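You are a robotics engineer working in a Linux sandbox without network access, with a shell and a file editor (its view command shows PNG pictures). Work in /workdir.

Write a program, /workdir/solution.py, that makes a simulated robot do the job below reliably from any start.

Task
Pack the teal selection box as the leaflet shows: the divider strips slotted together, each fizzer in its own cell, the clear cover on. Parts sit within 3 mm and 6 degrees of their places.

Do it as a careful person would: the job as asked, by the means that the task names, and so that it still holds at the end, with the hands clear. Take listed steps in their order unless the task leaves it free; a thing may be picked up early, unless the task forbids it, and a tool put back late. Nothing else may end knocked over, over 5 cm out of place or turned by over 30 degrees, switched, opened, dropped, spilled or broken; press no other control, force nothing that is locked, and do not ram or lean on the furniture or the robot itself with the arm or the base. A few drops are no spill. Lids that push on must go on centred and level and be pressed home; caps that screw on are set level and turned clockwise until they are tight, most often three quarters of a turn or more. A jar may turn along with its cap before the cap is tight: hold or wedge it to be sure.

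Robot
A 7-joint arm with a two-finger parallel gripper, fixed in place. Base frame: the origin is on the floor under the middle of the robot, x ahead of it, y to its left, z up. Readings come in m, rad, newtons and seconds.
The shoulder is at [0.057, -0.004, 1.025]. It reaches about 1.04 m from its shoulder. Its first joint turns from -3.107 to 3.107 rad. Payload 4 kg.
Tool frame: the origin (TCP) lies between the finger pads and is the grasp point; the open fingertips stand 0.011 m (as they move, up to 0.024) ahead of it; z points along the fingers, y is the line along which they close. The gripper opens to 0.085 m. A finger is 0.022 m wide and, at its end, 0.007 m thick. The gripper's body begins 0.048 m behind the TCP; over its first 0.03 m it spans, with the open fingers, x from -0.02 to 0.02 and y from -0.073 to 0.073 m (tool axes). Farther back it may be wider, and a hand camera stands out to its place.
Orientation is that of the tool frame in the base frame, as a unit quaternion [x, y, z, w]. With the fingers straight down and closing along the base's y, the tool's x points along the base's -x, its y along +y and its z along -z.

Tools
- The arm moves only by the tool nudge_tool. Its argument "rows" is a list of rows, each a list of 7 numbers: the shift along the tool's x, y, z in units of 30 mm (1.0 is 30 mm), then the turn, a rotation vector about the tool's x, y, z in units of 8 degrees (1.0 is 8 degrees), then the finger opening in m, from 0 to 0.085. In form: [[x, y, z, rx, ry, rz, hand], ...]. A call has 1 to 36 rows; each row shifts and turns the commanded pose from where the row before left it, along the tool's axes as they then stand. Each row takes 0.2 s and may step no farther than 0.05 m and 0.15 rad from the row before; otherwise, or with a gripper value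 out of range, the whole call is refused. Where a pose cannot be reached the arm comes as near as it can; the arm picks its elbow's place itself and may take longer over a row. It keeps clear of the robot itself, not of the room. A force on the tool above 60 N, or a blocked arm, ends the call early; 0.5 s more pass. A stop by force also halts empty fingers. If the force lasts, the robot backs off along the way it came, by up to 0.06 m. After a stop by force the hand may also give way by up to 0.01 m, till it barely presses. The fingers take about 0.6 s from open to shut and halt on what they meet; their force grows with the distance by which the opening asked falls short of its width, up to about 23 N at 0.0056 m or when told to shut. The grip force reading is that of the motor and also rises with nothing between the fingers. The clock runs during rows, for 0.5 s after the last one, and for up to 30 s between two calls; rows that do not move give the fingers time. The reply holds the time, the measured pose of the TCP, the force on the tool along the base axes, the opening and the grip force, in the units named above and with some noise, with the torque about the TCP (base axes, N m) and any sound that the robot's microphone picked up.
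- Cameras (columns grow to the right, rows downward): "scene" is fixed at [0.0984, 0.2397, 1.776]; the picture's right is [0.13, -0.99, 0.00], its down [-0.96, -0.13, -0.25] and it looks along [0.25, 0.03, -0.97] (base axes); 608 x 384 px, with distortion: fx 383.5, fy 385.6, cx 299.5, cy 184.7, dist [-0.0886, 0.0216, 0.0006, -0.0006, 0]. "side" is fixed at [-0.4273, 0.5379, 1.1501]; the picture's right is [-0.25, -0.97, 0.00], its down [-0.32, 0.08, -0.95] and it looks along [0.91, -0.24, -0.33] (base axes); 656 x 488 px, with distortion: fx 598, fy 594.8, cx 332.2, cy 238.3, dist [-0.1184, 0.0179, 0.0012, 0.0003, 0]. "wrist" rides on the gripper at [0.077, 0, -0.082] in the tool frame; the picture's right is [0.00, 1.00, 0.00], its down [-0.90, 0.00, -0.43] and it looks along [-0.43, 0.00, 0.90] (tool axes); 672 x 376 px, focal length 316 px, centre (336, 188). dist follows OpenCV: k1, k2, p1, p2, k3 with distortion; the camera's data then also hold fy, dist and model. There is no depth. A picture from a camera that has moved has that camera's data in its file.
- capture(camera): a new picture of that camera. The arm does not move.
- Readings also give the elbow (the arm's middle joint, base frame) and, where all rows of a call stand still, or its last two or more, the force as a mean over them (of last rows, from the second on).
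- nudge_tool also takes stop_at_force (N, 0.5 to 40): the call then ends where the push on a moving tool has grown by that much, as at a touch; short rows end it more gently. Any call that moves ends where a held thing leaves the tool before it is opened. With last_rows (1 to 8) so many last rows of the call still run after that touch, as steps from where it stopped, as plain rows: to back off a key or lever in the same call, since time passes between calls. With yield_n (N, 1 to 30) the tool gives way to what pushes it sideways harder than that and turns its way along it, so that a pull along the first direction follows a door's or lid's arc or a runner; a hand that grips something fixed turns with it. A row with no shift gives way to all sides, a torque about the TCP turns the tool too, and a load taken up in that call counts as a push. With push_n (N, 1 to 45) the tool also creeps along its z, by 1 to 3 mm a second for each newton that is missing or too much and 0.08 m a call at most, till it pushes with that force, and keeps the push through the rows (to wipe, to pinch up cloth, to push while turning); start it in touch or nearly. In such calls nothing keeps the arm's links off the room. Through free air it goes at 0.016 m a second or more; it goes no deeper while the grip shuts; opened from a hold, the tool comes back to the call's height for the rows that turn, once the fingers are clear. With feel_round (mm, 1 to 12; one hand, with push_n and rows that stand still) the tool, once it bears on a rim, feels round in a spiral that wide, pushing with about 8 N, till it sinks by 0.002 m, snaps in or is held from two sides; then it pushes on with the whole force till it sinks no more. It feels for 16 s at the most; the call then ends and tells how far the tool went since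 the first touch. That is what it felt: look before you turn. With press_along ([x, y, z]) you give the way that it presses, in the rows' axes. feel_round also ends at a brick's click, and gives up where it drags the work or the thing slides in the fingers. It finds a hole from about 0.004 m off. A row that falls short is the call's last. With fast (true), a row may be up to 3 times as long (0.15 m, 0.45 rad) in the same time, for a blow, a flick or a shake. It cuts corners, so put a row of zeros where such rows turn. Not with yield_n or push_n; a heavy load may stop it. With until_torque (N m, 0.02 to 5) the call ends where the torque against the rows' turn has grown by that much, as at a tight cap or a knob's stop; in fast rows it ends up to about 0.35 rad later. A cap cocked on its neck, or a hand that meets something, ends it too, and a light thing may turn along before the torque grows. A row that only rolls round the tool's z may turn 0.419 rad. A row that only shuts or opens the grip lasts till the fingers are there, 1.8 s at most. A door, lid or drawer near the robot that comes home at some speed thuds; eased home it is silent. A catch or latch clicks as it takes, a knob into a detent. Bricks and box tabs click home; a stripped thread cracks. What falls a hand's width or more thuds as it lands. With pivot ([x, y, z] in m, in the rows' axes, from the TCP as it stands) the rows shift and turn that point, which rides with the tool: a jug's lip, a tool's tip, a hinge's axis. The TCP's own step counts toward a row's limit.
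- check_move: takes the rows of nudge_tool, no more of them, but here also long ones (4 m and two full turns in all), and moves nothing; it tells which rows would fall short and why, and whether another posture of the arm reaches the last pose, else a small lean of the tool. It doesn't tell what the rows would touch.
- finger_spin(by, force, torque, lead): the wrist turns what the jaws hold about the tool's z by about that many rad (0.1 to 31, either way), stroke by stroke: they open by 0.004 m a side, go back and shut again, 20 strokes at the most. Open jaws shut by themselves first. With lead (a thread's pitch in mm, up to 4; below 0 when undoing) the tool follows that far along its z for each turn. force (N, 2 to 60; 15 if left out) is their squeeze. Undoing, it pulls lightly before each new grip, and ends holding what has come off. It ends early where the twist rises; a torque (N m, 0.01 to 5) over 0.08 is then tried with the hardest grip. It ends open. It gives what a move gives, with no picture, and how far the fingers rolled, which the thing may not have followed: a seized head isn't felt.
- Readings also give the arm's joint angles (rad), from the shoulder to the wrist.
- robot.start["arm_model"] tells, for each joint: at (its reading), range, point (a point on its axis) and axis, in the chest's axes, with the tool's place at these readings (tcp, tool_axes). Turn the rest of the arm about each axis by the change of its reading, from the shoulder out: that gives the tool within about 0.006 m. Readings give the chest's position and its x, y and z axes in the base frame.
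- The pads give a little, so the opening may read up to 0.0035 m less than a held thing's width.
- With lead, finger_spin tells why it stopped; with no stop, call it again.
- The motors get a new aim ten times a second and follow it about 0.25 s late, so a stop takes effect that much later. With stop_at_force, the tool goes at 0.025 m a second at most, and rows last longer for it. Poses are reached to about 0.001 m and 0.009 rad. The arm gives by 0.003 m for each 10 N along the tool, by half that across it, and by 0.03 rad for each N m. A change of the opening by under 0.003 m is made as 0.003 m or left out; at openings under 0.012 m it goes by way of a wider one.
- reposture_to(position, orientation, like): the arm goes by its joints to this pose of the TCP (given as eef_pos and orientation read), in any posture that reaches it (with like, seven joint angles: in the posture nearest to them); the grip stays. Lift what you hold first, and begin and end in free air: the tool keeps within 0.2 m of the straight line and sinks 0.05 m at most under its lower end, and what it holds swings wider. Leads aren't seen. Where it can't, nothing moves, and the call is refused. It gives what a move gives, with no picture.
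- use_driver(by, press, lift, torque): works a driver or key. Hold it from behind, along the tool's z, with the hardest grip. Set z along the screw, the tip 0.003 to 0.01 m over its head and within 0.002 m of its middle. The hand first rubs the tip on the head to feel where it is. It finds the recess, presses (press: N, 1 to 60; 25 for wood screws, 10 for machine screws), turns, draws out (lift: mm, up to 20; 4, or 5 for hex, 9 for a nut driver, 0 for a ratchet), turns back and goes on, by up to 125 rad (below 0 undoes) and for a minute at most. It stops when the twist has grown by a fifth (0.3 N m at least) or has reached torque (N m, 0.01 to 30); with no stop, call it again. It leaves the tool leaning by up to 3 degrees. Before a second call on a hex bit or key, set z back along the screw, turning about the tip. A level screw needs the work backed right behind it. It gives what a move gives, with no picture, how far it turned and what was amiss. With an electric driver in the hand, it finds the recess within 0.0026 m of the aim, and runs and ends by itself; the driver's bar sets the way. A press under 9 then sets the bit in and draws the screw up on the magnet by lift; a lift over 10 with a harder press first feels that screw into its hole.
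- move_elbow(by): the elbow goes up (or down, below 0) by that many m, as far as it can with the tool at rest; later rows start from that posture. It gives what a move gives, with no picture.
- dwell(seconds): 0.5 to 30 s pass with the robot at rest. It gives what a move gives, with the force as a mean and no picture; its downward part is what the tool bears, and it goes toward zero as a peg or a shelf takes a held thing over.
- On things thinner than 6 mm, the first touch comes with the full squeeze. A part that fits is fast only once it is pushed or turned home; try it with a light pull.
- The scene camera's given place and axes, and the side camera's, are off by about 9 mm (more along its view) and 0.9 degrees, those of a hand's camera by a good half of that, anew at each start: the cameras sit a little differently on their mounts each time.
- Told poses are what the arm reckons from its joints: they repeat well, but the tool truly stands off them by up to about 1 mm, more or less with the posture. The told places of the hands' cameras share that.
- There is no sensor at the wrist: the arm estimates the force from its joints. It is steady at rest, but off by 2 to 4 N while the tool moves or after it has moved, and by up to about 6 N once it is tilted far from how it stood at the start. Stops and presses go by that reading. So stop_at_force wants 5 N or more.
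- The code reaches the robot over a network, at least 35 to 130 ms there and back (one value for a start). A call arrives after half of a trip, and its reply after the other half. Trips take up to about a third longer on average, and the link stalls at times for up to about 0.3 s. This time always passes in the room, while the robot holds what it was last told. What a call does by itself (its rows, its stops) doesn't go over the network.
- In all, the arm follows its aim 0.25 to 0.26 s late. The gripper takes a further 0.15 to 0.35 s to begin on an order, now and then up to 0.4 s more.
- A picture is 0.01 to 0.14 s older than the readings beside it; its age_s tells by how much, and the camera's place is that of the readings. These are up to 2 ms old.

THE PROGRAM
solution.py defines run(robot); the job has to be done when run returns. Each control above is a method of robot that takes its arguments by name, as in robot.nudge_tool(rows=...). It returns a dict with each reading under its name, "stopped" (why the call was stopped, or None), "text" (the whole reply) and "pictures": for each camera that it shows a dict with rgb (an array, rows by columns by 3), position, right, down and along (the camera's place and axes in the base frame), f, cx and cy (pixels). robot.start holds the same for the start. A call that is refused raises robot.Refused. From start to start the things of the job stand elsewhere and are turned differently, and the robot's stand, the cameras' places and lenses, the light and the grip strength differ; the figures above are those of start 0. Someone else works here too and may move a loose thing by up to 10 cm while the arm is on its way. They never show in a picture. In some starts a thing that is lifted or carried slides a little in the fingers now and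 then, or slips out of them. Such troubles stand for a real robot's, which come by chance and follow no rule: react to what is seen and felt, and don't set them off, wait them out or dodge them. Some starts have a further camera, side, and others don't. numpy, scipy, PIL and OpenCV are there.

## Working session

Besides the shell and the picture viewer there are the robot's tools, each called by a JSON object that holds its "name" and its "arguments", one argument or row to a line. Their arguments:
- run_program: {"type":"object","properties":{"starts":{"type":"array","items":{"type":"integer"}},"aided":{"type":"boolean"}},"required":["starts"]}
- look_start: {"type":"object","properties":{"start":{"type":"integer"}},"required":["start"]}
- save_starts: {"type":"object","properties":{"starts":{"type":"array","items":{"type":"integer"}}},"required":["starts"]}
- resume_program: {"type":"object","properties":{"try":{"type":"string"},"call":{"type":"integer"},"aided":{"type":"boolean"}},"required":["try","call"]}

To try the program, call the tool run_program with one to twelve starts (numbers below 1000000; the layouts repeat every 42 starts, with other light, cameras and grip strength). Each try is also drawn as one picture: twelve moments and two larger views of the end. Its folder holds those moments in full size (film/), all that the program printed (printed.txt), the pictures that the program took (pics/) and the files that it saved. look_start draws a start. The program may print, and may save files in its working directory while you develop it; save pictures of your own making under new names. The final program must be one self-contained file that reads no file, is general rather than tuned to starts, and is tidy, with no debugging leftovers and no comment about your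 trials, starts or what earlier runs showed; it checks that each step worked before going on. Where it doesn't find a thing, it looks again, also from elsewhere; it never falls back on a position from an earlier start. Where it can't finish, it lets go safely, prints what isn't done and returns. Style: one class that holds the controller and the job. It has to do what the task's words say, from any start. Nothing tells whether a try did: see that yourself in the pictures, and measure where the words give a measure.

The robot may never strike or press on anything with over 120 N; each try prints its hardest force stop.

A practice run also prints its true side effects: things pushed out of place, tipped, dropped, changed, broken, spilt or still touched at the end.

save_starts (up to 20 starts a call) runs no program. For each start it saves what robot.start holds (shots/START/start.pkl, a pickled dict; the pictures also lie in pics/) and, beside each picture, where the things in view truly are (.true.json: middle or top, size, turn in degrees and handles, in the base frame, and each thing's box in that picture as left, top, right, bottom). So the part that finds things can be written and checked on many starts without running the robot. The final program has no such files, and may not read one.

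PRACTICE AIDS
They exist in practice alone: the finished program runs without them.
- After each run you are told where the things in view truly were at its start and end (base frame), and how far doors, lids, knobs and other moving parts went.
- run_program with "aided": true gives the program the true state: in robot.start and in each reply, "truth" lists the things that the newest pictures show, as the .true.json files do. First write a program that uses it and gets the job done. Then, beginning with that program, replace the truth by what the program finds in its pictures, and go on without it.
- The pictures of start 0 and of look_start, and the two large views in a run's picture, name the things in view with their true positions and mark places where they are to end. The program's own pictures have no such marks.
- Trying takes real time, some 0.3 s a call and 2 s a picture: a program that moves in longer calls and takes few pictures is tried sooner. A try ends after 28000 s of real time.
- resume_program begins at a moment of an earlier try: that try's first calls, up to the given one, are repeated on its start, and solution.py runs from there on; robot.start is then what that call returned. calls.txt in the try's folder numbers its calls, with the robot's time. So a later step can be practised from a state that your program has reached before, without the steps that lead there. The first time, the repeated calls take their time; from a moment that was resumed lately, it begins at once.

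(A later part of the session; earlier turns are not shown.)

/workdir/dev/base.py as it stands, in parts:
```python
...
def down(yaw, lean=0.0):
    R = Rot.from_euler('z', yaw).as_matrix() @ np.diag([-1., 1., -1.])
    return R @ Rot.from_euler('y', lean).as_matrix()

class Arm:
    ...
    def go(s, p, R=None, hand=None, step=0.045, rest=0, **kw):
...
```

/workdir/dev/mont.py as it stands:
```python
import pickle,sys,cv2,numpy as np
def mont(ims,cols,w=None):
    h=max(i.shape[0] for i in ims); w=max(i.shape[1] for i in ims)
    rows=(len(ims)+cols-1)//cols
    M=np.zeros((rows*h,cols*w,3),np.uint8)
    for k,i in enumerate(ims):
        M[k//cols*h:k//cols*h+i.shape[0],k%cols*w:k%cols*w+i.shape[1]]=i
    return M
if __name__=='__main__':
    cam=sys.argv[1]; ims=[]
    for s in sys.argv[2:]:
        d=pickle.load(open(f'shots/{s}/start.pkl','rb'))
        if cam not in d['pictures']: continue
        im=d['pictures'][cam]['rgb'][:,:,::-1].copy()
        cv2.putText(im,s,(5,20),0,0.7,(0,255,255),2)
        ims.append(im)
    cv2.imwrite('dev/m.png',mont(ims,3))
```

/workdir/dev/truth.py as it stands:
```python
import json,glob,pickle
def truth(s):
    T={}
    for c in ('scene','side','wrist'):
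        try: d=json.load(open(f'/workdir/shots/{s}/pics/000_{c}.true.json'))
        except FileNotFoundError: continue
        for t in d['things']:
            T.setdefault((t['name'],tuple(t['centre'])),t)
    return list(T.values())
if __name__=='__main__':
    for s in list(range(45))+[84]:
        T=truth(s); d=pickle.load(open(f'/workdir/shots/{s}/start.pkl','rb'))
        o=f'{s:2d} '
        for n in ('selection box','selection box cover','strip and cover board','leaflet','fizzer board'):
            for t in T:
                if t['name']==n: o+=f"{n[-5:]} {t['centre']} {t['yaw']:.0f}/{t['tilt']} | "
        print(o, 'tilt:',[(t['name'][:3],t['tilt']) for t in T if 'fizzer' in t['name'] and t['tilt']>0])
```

View /workdir/dev/m.png

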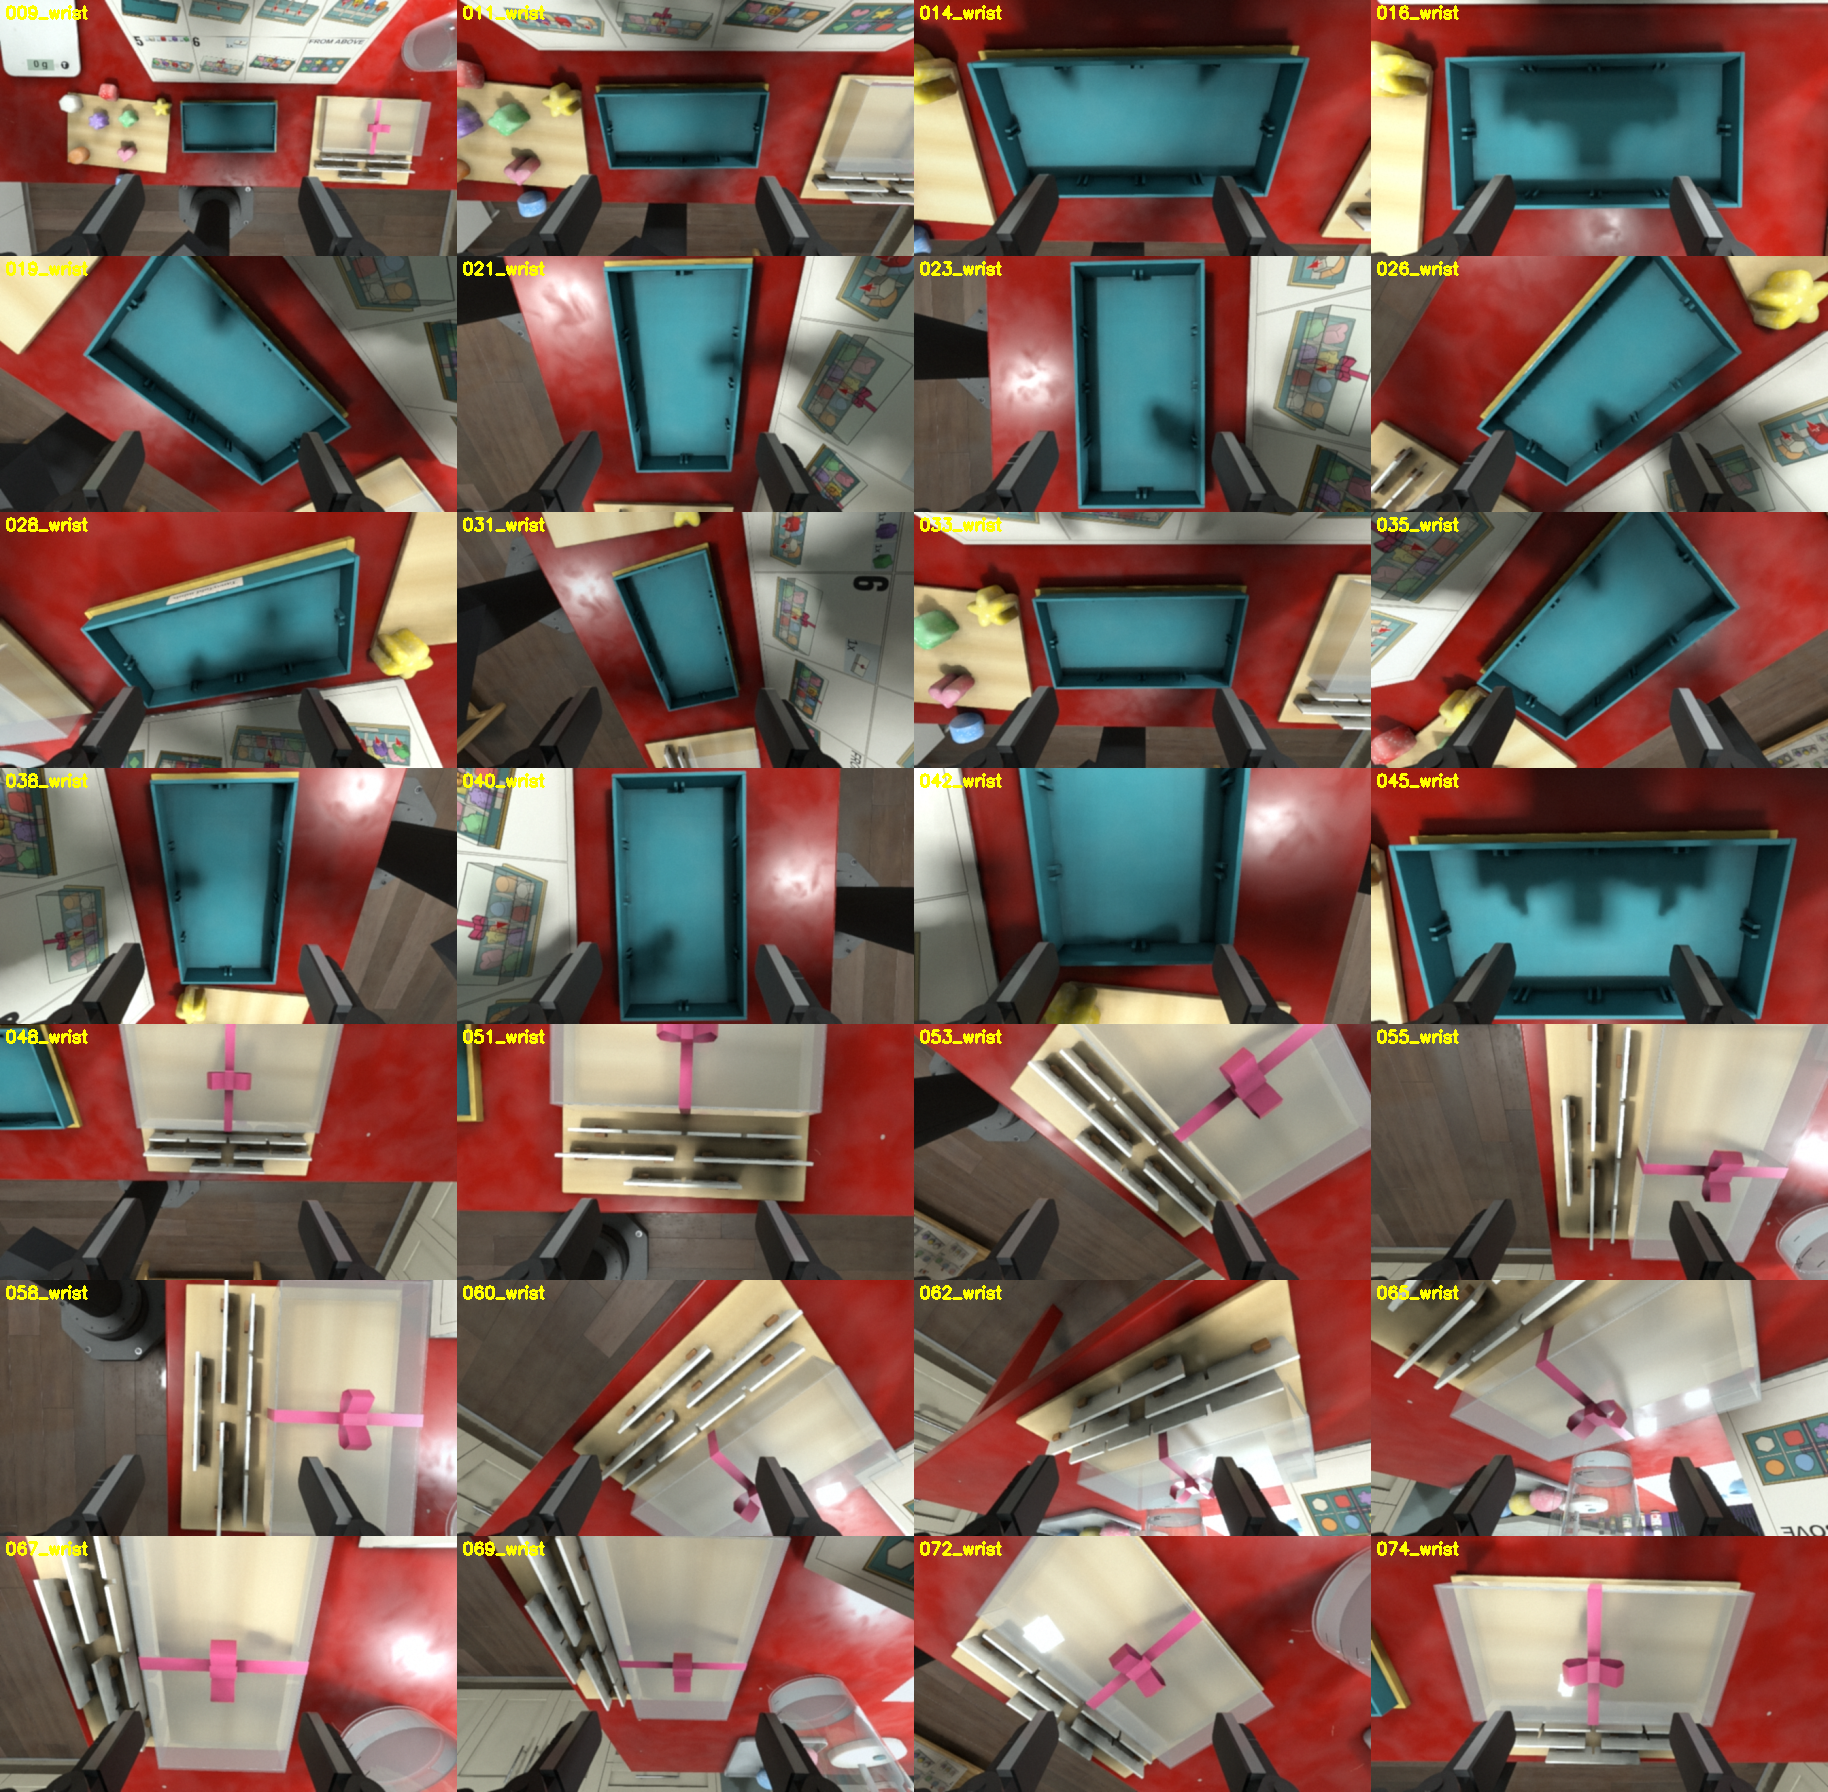

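```bash
cd /workdir; cat > dev/vis.py <<'E'
import pickle, numpy as np, cv2
from scipy.spatial.transform import Rotation as Rot
from scipy.optimize import least_squares
np.set_printoptions(precision=4,suppress=True,linewidth=200)
CAM_P=np.array([0.077,0,-0.0817])
_a=np.arcsin(0.43)
CAM_R=np.array([[0,1,0],[-np.cos(_a),0,-np.sin(_a)],[-np.sin(_a),0,np.cos(_a)]]).T
def rz(a): 
    c,s=np.cos(a),np.sin(a); return np.array([[c,-s,0],[s,c,0],[0,0,1.]])
def rv(v): return cv2.Rodrigues(np.array(v,float))[0]
class View:
    def __init__(s,pic,mount=np.zeros(6)):
        s.rgb=pic['rgb'].astype(np.float32); s.f=pic['f']; s.c=np.array([pic['cx'],pic['cy']])-0.5
        U,_,V=np.linalg.svd(np.array([pic['right'],pic['down'],pic['along']]).T)
        s.R=U@V@CAM_R.T; s.p=np.array(pic['position'])-s.R@CAM_P; s.mount=mount
    def cam(s,m=None):
        m=s.mount if m is None else m
        return s.R@rv(m[3:6])@CAM_R, s.p+s.R@(CAM_P+m[:3])
    def proj(s,P,m=None):
        R,p=s.cam(m); Q=(P-p)@R
        return Q[...,:2]/np.maximum(Q[...,2:],1e-3)*s.f+s.c
    def ray(s,px):
        R,p=s.cam(); px=np.asarray(px,float)
        return np.concatenate([(px-s.c)/s.f,np.ones(px.shape[:-1]+(1,))],-1)@R.T
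    def hit(s,px,z):
        d=s.ray(px); p=s.cam()[1]
        return p+d*((z-p[2])/d[...,2:])
def samp(im,px):
    px=px.astype(np.float32)
    return cv2.remap(im,px[...,0],px[...,1],cv2.INTER_LINEAR,borderMode=cv2.BORDER_REPLICATE)
def teal(rgb):
    r,g,b=np.moveaxis(rgb,-1,0)
    return np.clip(((np.minimum(g,b)-r)/(g+b+r+12)-0.02)/0.08,0,1)
def search(v,P,T,out,mask,reach):
    """out: a point-wise direction that leads out of the thing"""
    x=v.proj(P); t=v.proj(P+1e-4*T)-x; t/=np.linalg.norm(t,axis=1,keepdims=True)+1e-12
    n=t[:,::-1]*[1,-1]; n*=np.sign(np.sum(n*(v.proj(P+1e-4*out)-x),1))[:,None]
    s=np.arange(-reach-3,reach+3.01,0.5)
    G=x[:,None]+s[None,:,None]*n[:,None]
    prof=sum(samp(v.rgb,G+k*t[:,None]) for k in(-1.5,0,1.5))/3
    m=mask(prof)
    gm=(m[:,:-10]+m[:,2:-8]-m[:,8:-2]-m[:,10:])/2
    k=np.argmax(gm-0.01*np.abs(s[5:-5]),1); i=np.arange(len(k)); q=gm[i,k]; k=k+5
    g=np.linalg.norm(prof[:,2:]-prof[:,:-2],axis=2); g=np.pad(g,((0,0),(1,1)))
    w=np.clip(k[:,None]+np.arange(-4,5),1,len(s)-2); k=w[i,np.argmax(g[i[:,None],w],1)]
    w=np.clip(k[:,None]+np.arange(-3,4),1,len(s)-2); gw=np.maximum(g[i[:,None],w]-0.5*g[i,k][:,None],0)+1e-9
    d=(gw*s[w]).sum(1)/gw.sum(1)
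    h,wd=v.rgb.shape[:2]
    ok=(q>0.55)&(x[:,0]>4)&(x[:,0]<wd-5)&(x[:,1]>4)&(x[:,1]<h-5)
    return x+d[:,None]*n,n,ok
def draw(v,segs,sc=1,crop=None,col=(0,255,255)):
    im=cv2.resize(v.rgb[:,:,::-1].clip(0,255).astype(np.uint8),None,fx=sc,fy=sc,interpolation=cv2.INTER_CUBIC)
    for S in segs:
        x=(v.proj(np.array(S,float))+0.5)*sc-0.5
        cv2.polylines(im,[np.round(x*16).astype(np.int32)],False,col,1,cv2.LINE_AA,4)
    if crop: im=im[crop[1]*sc:crop[3]*sc,crop[0]*sc:crop[2]*sc]
    return im
def ortho(v,origin,ax,ay,xr,yr,res):
    X,Y=np.meshgrid(np.arange(xr[0],xr[1],res),np.arange(yr[1],yr[0],-res))
    px=v.proj(origin+X[...,None]*ax+Y[...,None]*ay).astype(np.float32)
    return cv2.remap(v.rgb,px[...,0],px[...,1],cv2.INTER_CUBIC)[:,:,::-1].clip(0,255).astype(np.uint8)
E
cat > dev/fitbox.py <<'E'
import sys; sys.path.insert(0,'/workdir/dev')
from vis import *
log=pickle.load(open('/workdir/runs/007_start0/log.pkl','rb'))
V=[View(l['pic']) for l in log if l['tag'] in('box','rib','survey')]
# params: mount6, x,y,yaw, hx,hy, zfoot, ztop, f scale
def model(q,v):
    x,y,yaw,hx,hy,zf,zt=q[6:13]; R=rz(yaw); c=np.array([x,y,0]); eye=R.T@(v.cam()[1]-c)
    P=[];T=[];O=[]
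    return R,c,eye
def pts(q,sel):
    x,y,yaw,hx,hy,zf,zt=q[6:13]
    return np.c_[sel[:,0]*hx,sel[:,1]*hy,np.where(sel[:,2]>0,zt,zf)]@rz(yaw).T+[x,y,0]
q=np.r_[np.zeros(6),0.465,0.358,np.radians(-44),0.107,0.056,0.745,0.768,1]
for reach in(14,10,6,4,3,3):
    D=[]
    for v in V:
        v.mount=q[:6]; R,c,eye=model(q,v); S=[];T=[];O=[]
        for ax,sg in((0,1),(0,-1),(1,1),(1,-1)):
            t=np.linspace(-.93,.93,(20,40)[ax]); s=np.zeros((len(t),3)); s[:,ax]=sg; s[:,1-ax]=t
            s[:,2]=0 if eye[ax]*sg>q[9+ax] else 1
            S.append(s); T.append(np.tile(R[:,1-ax],(len(t),1))); O.append(np.tile(R[:,ax]*sg,(len(t),1)))
        S,T,O=map(np.vstack,(S,T,O))
        x,n,ok=search(v,pts(q,S),T,O,teal,reach); D.append((v,S[ok],x[ok],n[ok]))
    def res(z,split=False):
        q=z.copy(); q[12]=0.768
        r=[]
        for v,S,x,n in D:
            r.append(np.sum(((v.proj(pts(q,S),q[:6])-v.c)*q[13]+v.c-x)*n,1))
        return r if split else np.concatenate(r+[[(z[12]-0.768)*1e3,(z[13]-1)*float(sys.argv[1])]])
    q=least_squares(res,q,loss='cauchy',f_scale=max(0.4,reach/6),x_scale=0.01).x
    print(reach,q[:3]*1e3,np.degrees(q[3:6]),q[6:8],np.degrees(q[8]),q[9:],np.median(np.abs(res(q))))
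for (v,S,x,n),r in zip(D,res(q,True)):
    print(len(r),[ (round(float(np.median(r[m])),2) if m.any() else None) for m in (S[:,0]==1,S[:,0]==-1,S[:,1]==1,S[:,1]==-1)])
np.save('/workdir/dev/q0.npy',q)
E
python3 dev/fitbox.py 0.001|tail -17|head -1;python3 dev/fitbox.py 1e6
```

```text
3 [3.725  4.8174 1.4342] [ 0.717  -0.382  -0.1306] [0.4645 0.3591] -43.861858473317305 [0.1066 0.0558 0.7483 0.768  1.0081] 0.21016923806350085
14 [3.512  5.1027 2.7324] [ 0.8447 -0.4868 -0.2152] [0.4646 0.3592] -43.77299941719091 [0.1066 0.0558 0.7482 0.768  1.    ] 0.4084718634687905
10 [3.5419 4.8824 2.1739] [ 0.7473 -0.4101 -0.1666] [0.4646 0.3591] -43.834664861059956 [0.1069 0.056  0.7481 0.768  1.    ] 0.29833395089086556
6 [3.6155 4.801  1.9104] [ 0.714  -0.3825 -0.1504] [0.4646 0.3591] -43.84945946618604 [0.1071 0.0561 0.7479 0.768  1.    ] 0.25498866784327445
4 [3.6451 4.7786 1.7861] [ 0.7109 -0.3699 -0.1609] [0.4646 0.3591] -43.83968660912512 [0.1072 0.0562 0.7479 0.768  1.    ] 0.23415950911971875
3 [3.6552 4.7729 1.7374] [ 0.7121 -0.3635 -0.1696] [0.4646 0.3591] -43.830887751779805 [0.1072 0.0562 0.7479 0.768  1.    ] 0.22898871703330223
3 [3.6604 4.7733 1.7437] [ 0.713  -0.3656 -0.1715] [0.4646 0.3591] -43.828204908927646 [0.1072 0.0562 0.7479 0.768  1.    ] 0.2258375157357265
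120 [2.16, 2.12, -0.14, 2.43]
120 [-0.09, -0.19, -0.12, 0.01]
108 [0.17, 0.45, 0.2, 0.22]
107 [0.14, 0.05, -0.56, 0.8]
108 [0.1, 0.15, 2.33, 0.0]
120 [-0.21, 0.34, -0.03, -0.28]
108 [0.32, -0.37, 0.02, -0.25]
111 [-0.05, -0.94, -0.16, 0.12]
104 [0.0, 0.0, -0.13, -0.03]
120 [2.41, 1.94, -0.19, -0.14]
120 [-0.1, -0.05, -0.02, -0.14]
111 [-0.48, -0.06, 0.15, 0.31]
120 [0.13, -0.44, 0.04, -0.58]
106 [-0.38, 0.01, -0.33, -0.06]
53 [None, 0.41, 0.11, 0.74]
105 [0.13, -0.33, 0.7, -0.17]
```

```bash
cd /workdir; cat > dev/t1.py <<'E'
import sys; sys.path.insert(0,'/workdir/dev')
from vis import *
from mont import mont
log=pickle.load(open('/workdir/runs/007_start0/log.pkl','rb')); q=np.load('dev/q0.npy')
V=[View(l['pic'],q[:6]) for l in log]
R=rz(q[8]); c=np.array([q[6],q[7],0.0]); ims=[]
def grid(im,xr,yr,res):
    im=np.ascontiguousarray(np.clip(im.astype(float)*1.6,0,255).astype(np.uint8))
    for x in np.arange(np.ceil(xr[0]*200)/200,xr[1],0.005):
        k=int(round((x-xr[0])/res)); cv2.line(im,(k,0),(k,10),(0,255,255),1); cv2.putText(im,'%d'%round(x*1e3),(k-12,22),0,0.4,(0,255,255),1)
    for y in np.arange(np.ceil(yr[0]*200)/200,yr[1],0.005):
        k=int(round((yr[1]-y)/res)); cv2.line(im,(0,k),(10,k),(0,255,255),1); cv2.putText(im,'%d'%round(y*1e3),(12,k+4),0,0.4,(0,255,255),1)
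    return im
def o(i,xr,yr,z,res=0.00008):
    ims.append(grid(ortho(V[i],c+[0,0,z],R[:,0],R[:,1],xr,yr,res),xr,yr,res))
o(14,(-0.115,-0.08),(-0.016,0.016),0.768)
o(15,(-0.115,-0.08),(-0.016,0.016),0.768)
o(3,(0.08,0.115),(-0.016,0.016),0.768)
o(14,(-0.07,-0.035),(0.032,0.064),0.768)
def w(i,org,ax,xr):
    ims.append(grid(ortho(V[i],c+R@org,R@ax,np.array([0,0,1.]),xr,(0.742,0.774),0.00008),xr,(0.742,0.774),0.00008))
w(15,[-0.099,0,0],[0,1,0],(-0.017,0.018))
w(2,[0,-0.048,0],[1,0,0],(-0.017,0.018))
w(2,[0,-0.048,0],[1,0,0],(0.035,0.07))
w(12,[-0.099,0,0],[0,1,0],(-0.017,0.018))
cv2.imwrite('dev/m.png',mont(ims,4))
E
python3 dev/t1.py
```

```text
(no output)
```

View /workdir/dev/m.png

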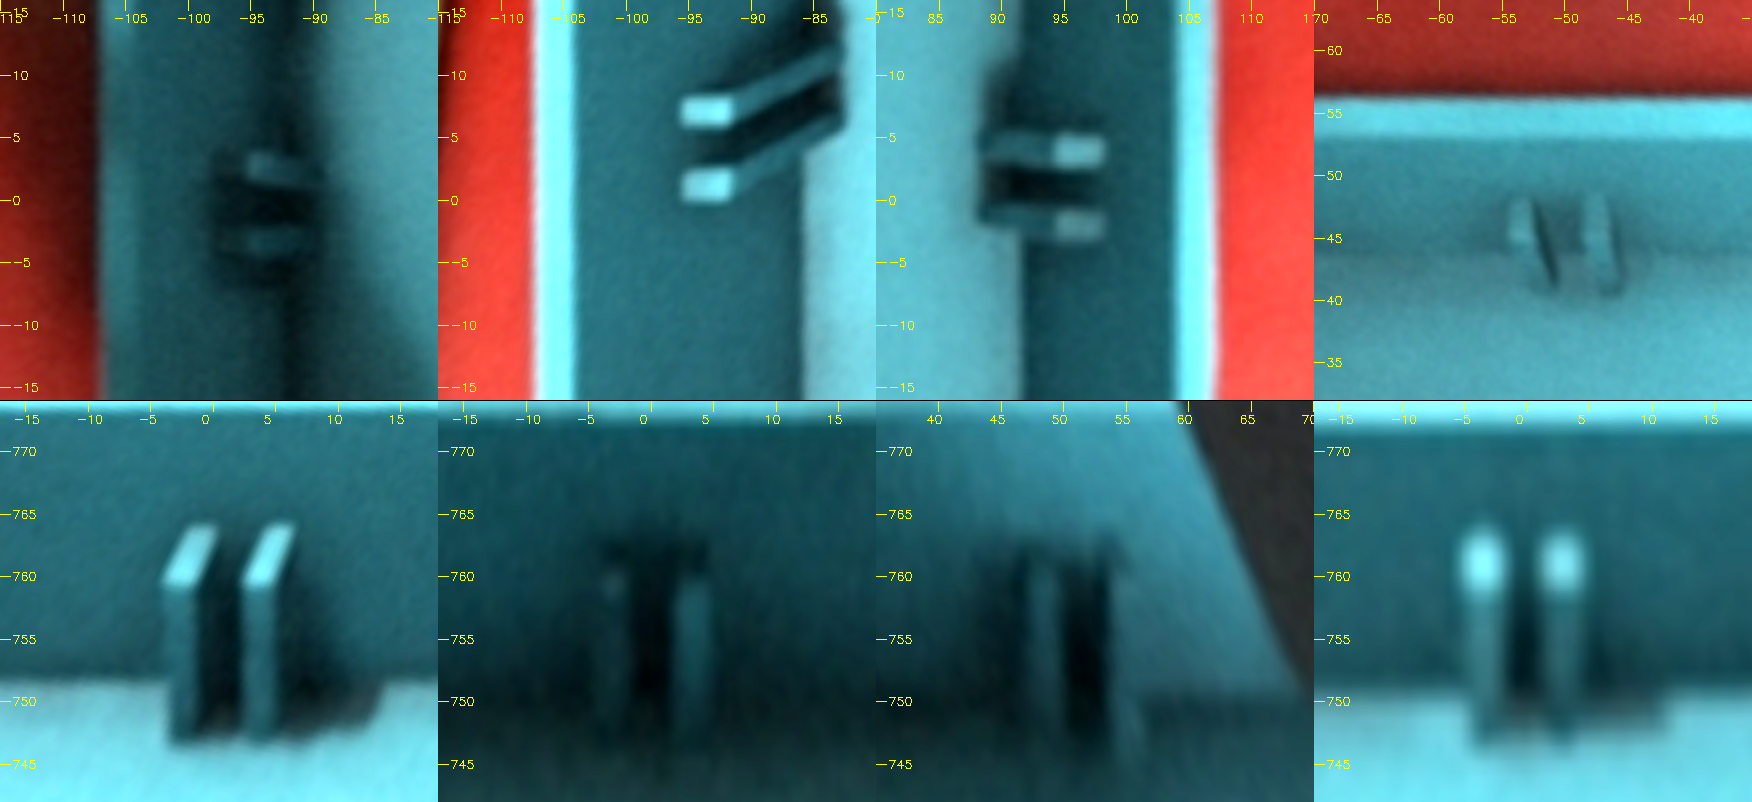

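```bash
cd /workdir; cat > dev/t2.py <<'E'
import sys,json; sys.path.insert(0,'/workdir/dev')
from vis import *
from mont import mont
log=pickle.load(open('/workdir/runs/007_start0/log.pkl','rb')); q=np.load('dev/q0.npy')
V=[View(l['pic'],q[:6]) for l in log]
def load(p):
    d=json.load(open(p+'.json')); d['rgb']=cv2.imread(p+'.png')[:,:,::-1]; return View(d,q[:6])
def grid(im,xr,yr,res,st=0.01):
    im=np.ascontiguousarray(im)
    for x in np.arange(np.ceil(xr[0]/st)*st,xr[1],st):
        k=int(round((x-xr[0])/res)); cv2.line(im,(k,0),(k,10),(0,255,255),1); cv2.putText(im,'%d'%round(x*1e3),(k-12,22),0,0.4,(0,255,255),1)
    for y in np.arange(np.ceil(yr[0]/st)*st,yr[1],st):
        k=int(round((yr[1]-y)/res)); cv2.line(im,(0,k),(10,k),(0,255,255),1); cv2.putText(im,'%d'%round(y*1e3),(12,k+4),0,0.4,(0,255,255),1)
    return im
if __name__=='__main__':
    R=rz(np.radians(-46)); c=np.array([0.640,0.084,0]); ims=[]
    xr=(-0.125,0.125); res=0.00014
    ims.append(grid(ortho(V[17],c+[0,0,0.769],R[:,0],R[:,1],xr,(-0.07,0.025),res),xr,(-0.07,0.025),res))
    A=load('runs/006_start0/pics/028_wrist'); B=load('runs/006_start0/pics/026_wrist')
    for v,y in((B,-0.0015),(A,-0.0475)):
        ims.append(grid(ortho(v,c+R[:,1]*y,R[:,0],np.array([0,0,1.]),xr,(0.74,0.78),res),xr,(0.74,0.78),res))
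    cv2.imwrite('dev/m.png',np.vstack(ims))
E
python3 dev/t2.py
```

```text
(no output)
```

View /workdir/dev/m.png

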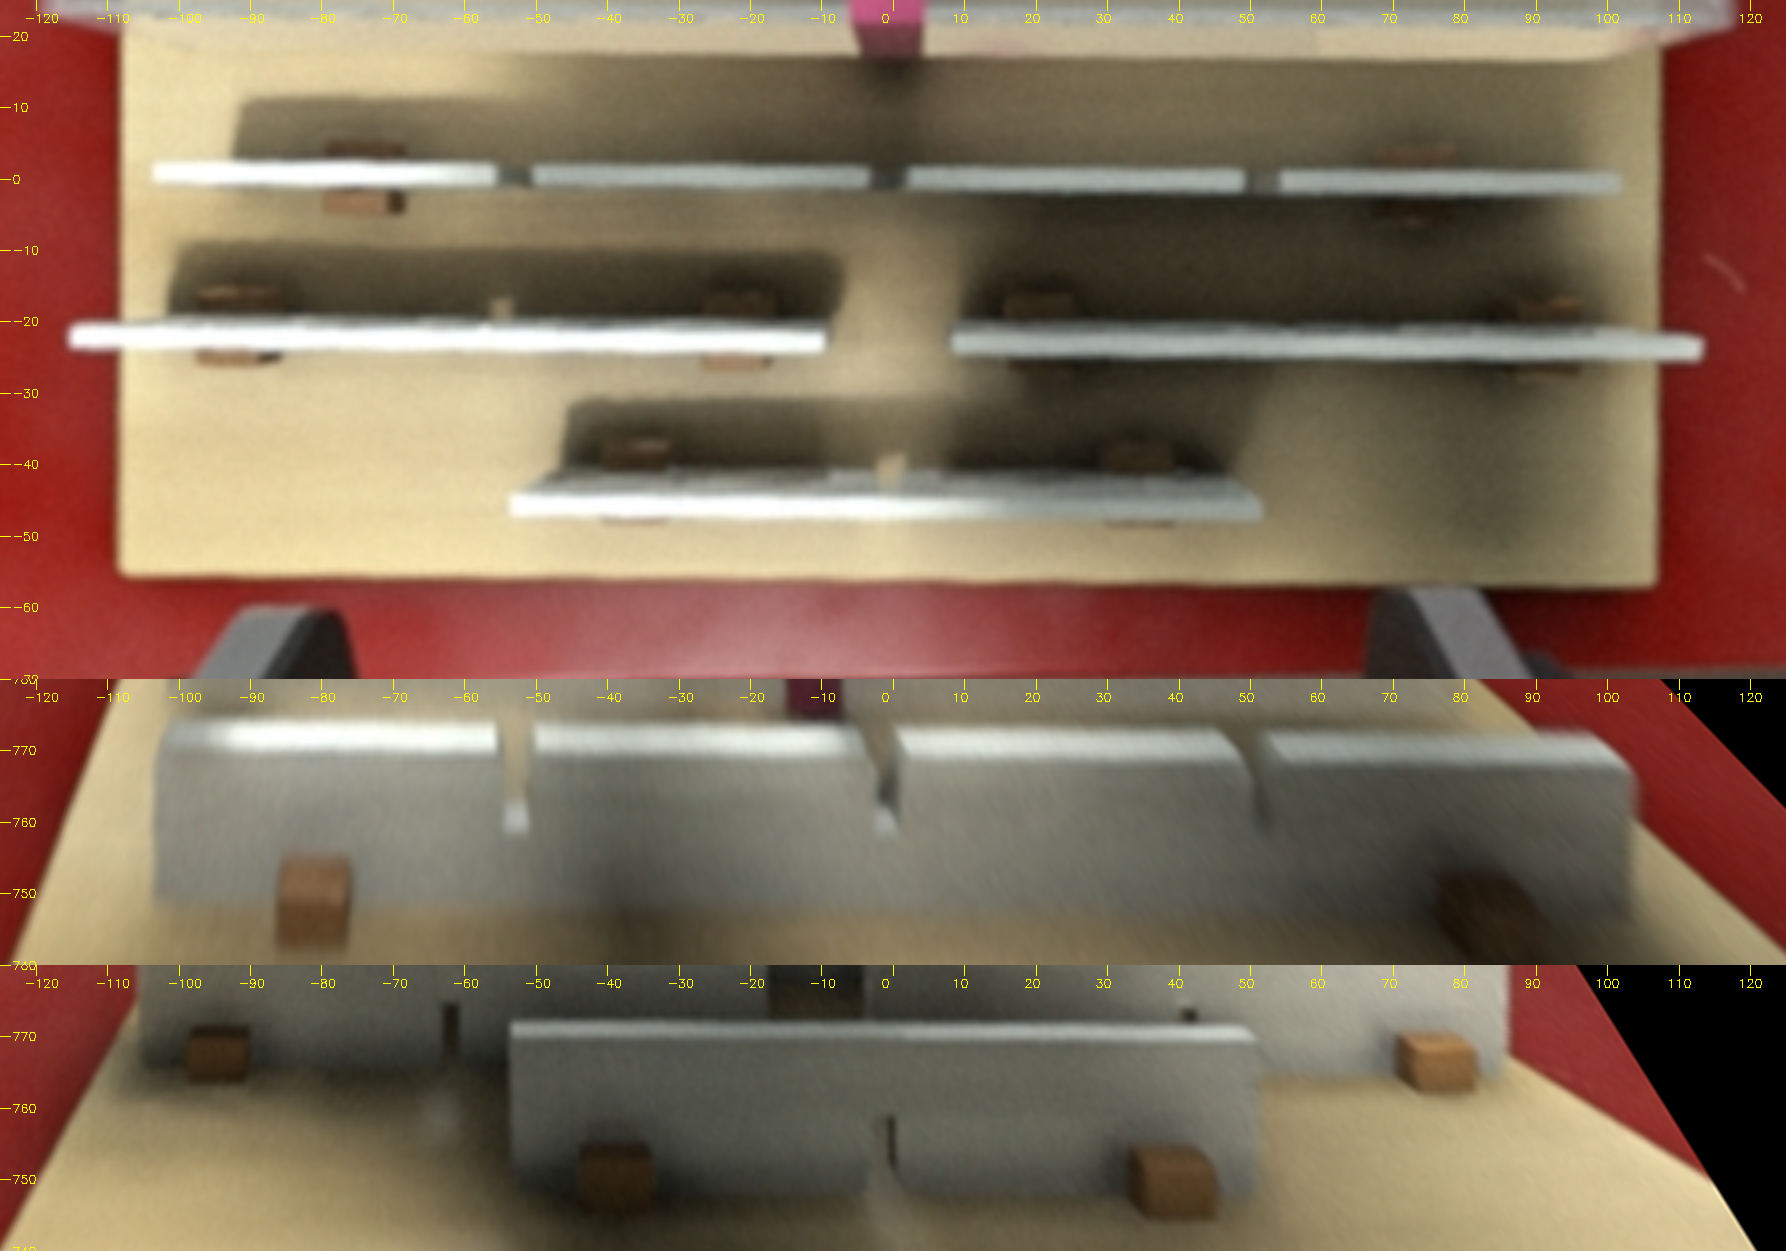

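```bash
cd /workdir; cat > dev/t3.py <<'E'
import sys,json; sys.path.insert(0,'/workdir/dev')
from t2 import *
from truth import truth
T=[t for t in truth(0) if t['name'].endswith('fizzer')]
idx=[i for i,l in enumerate(log) if l['tag']=='fizz']
ims=[]
for t in T:
    for i in idx[1:]:
        v=V[i]; c=np.array(t['centre']); x=v.proj(c); d=np.linalg.norm(c-v.cam()[1])
        # virtual camera aimed at the thing
        a=(c-v.cam()[1])/d; r=np.cross(a,[0,0,1.]); r/=np.linalg.norm(r); up=np.cross(r,a)
        ims.append(ortho(v,c,r,up,(-0.03,0.03),(-0.03,0.03),0.00025))
cv2.imwrite('dev/m.png',mont(ims,7))
E
python3 dev/t3.py
```

```text
(no output)
```

View /workdir/dev/m.png

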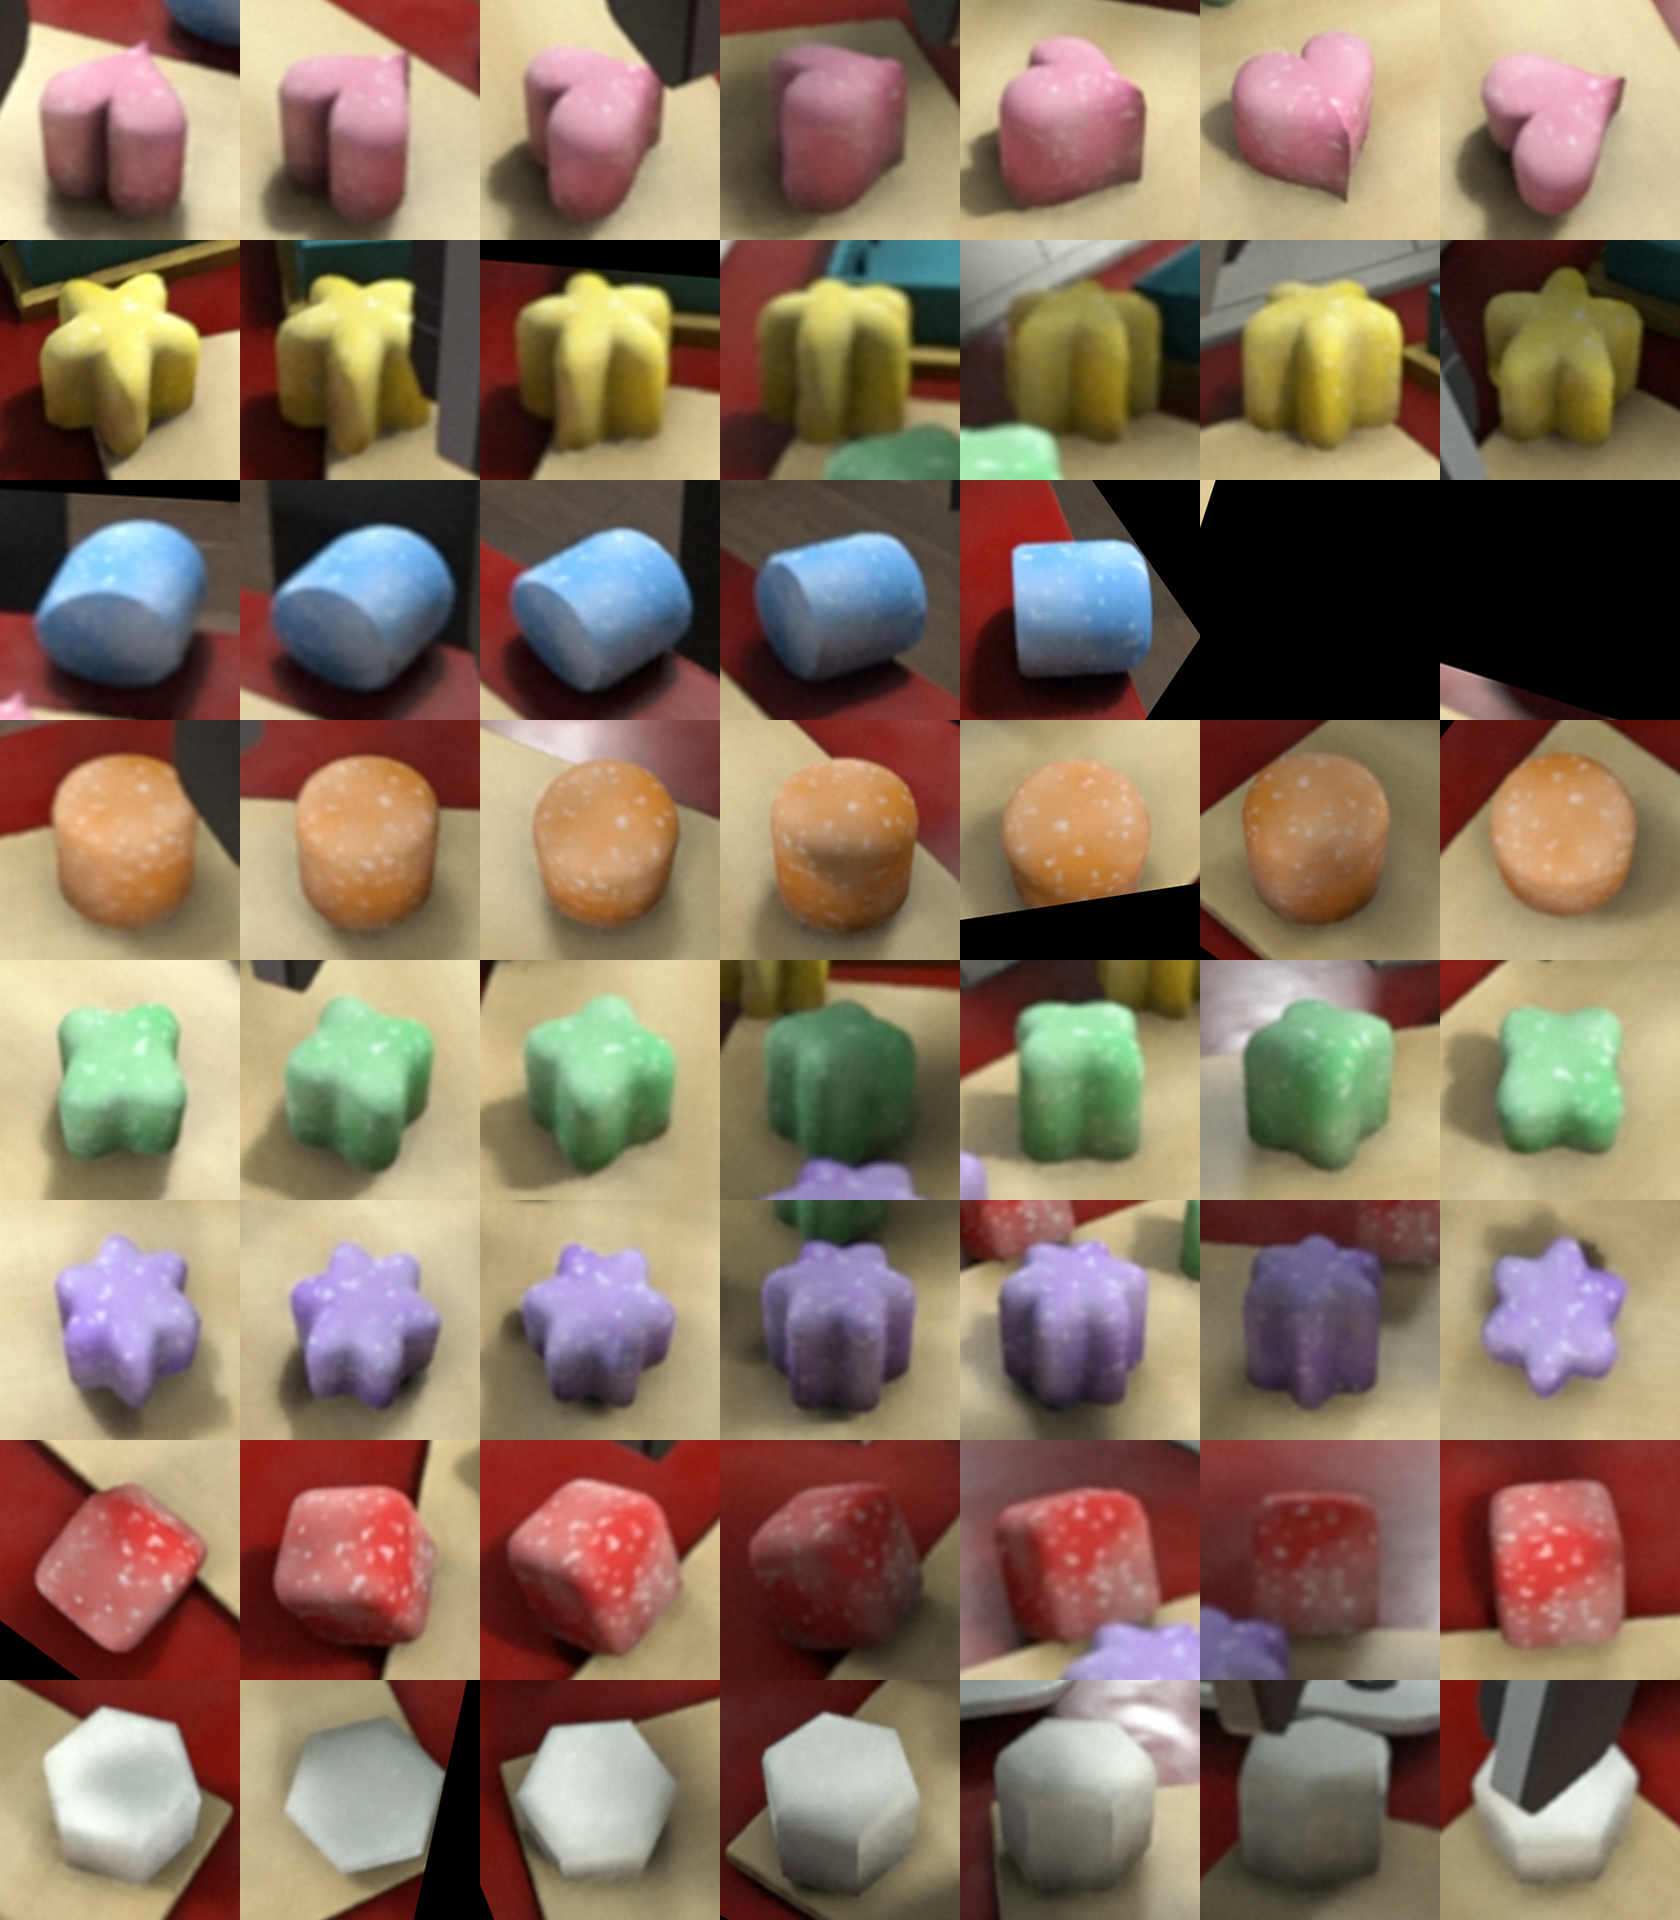

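```bash
cd /workdir; python3 - <<'E'
import sys; sys.path.insert(0,'/workdir/dev')
from vis import *
log=pickle.load(open('/workdir/runs/007_start0/log.pkl','rb'))
A=[];B=[]
for l in log:
    v=View(l['pic']); R=Rot.from_quat(l['read']['orientation']).as_matrix()
    A.append((v.p-l['read']['eef_pos'])*1e3); B.append(Rot.from_matrix(v.R@R.T).as_rotvec(degrees=True))
print(np.mean(A,0),np.std(A,0),np.mean(B,0),np.std(B,0))
E
cat dev/base.py > solution.py; cat >> solution.py <<'E'

def run(robot):
    a = Arm(robot)
    D=np.radians
    a.go([0.45,0.33,1.0], down(D(-45)))
    a.go([0.45,0.33,0.86], down(D(-45)),rest=2)
    robot.capture(camera='side')
    p0=a.p; R0=a.R
    def rep(t): print(t,np.round(R0.T@(a.p-p0)*1e3,1),np.round(Rot.from_matrix(R0.T@a.R).as_rotvec(degrees=True),2),a.r['ft_force'],a.r['joint angles'],a.r['time_s'])
    def n(t,rows,**k):
        a.r=robot.nudge_tool(rows=rows,**k); rep(t)
    for k in range(6): n('y+.2',[[0,0.2/30,0,0,0,0,0.085]])
    for k in range(4): n('y-.2',[[0,-0.2/30,0,0,0,0,0.085]])
    for k in range(6): n('rz+.1',[[0,0,0,0,0,0.1/8,0.085]])
    for k in range(2): n('0',[[0,0,0,0,0,0,0.085]])
    for k in range(6): n('z+2',[[0,0,2/30,0,0,0,0.085]])
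    for k in range(3): n('z+5 slow',[[0,0,1/30,0,0,0,0.085]]*5,stop_at_force=6)
    for k in range(2): n('0',[[0,0,0,0,0,0,0.085]]*2)
    a.r=robot.dwell(seconds=1); rep('dwell')
    a.go([0.45,0.33,0.86], down(D(-135)),hand=0.012,rest=2)
    robot.capture(camera='side')
    a.go([0.45,0.33,0.86], down(D(-200)),hand=0.04,rest=2)
    robot.capture(camera='side')
E
```

```text
[-0.452   0.7105 -0.0599] [0.2041 0.1661 0.1622] [0.0593 0.0094 0.0244] [0.0521 0.044  0.043 ]
```

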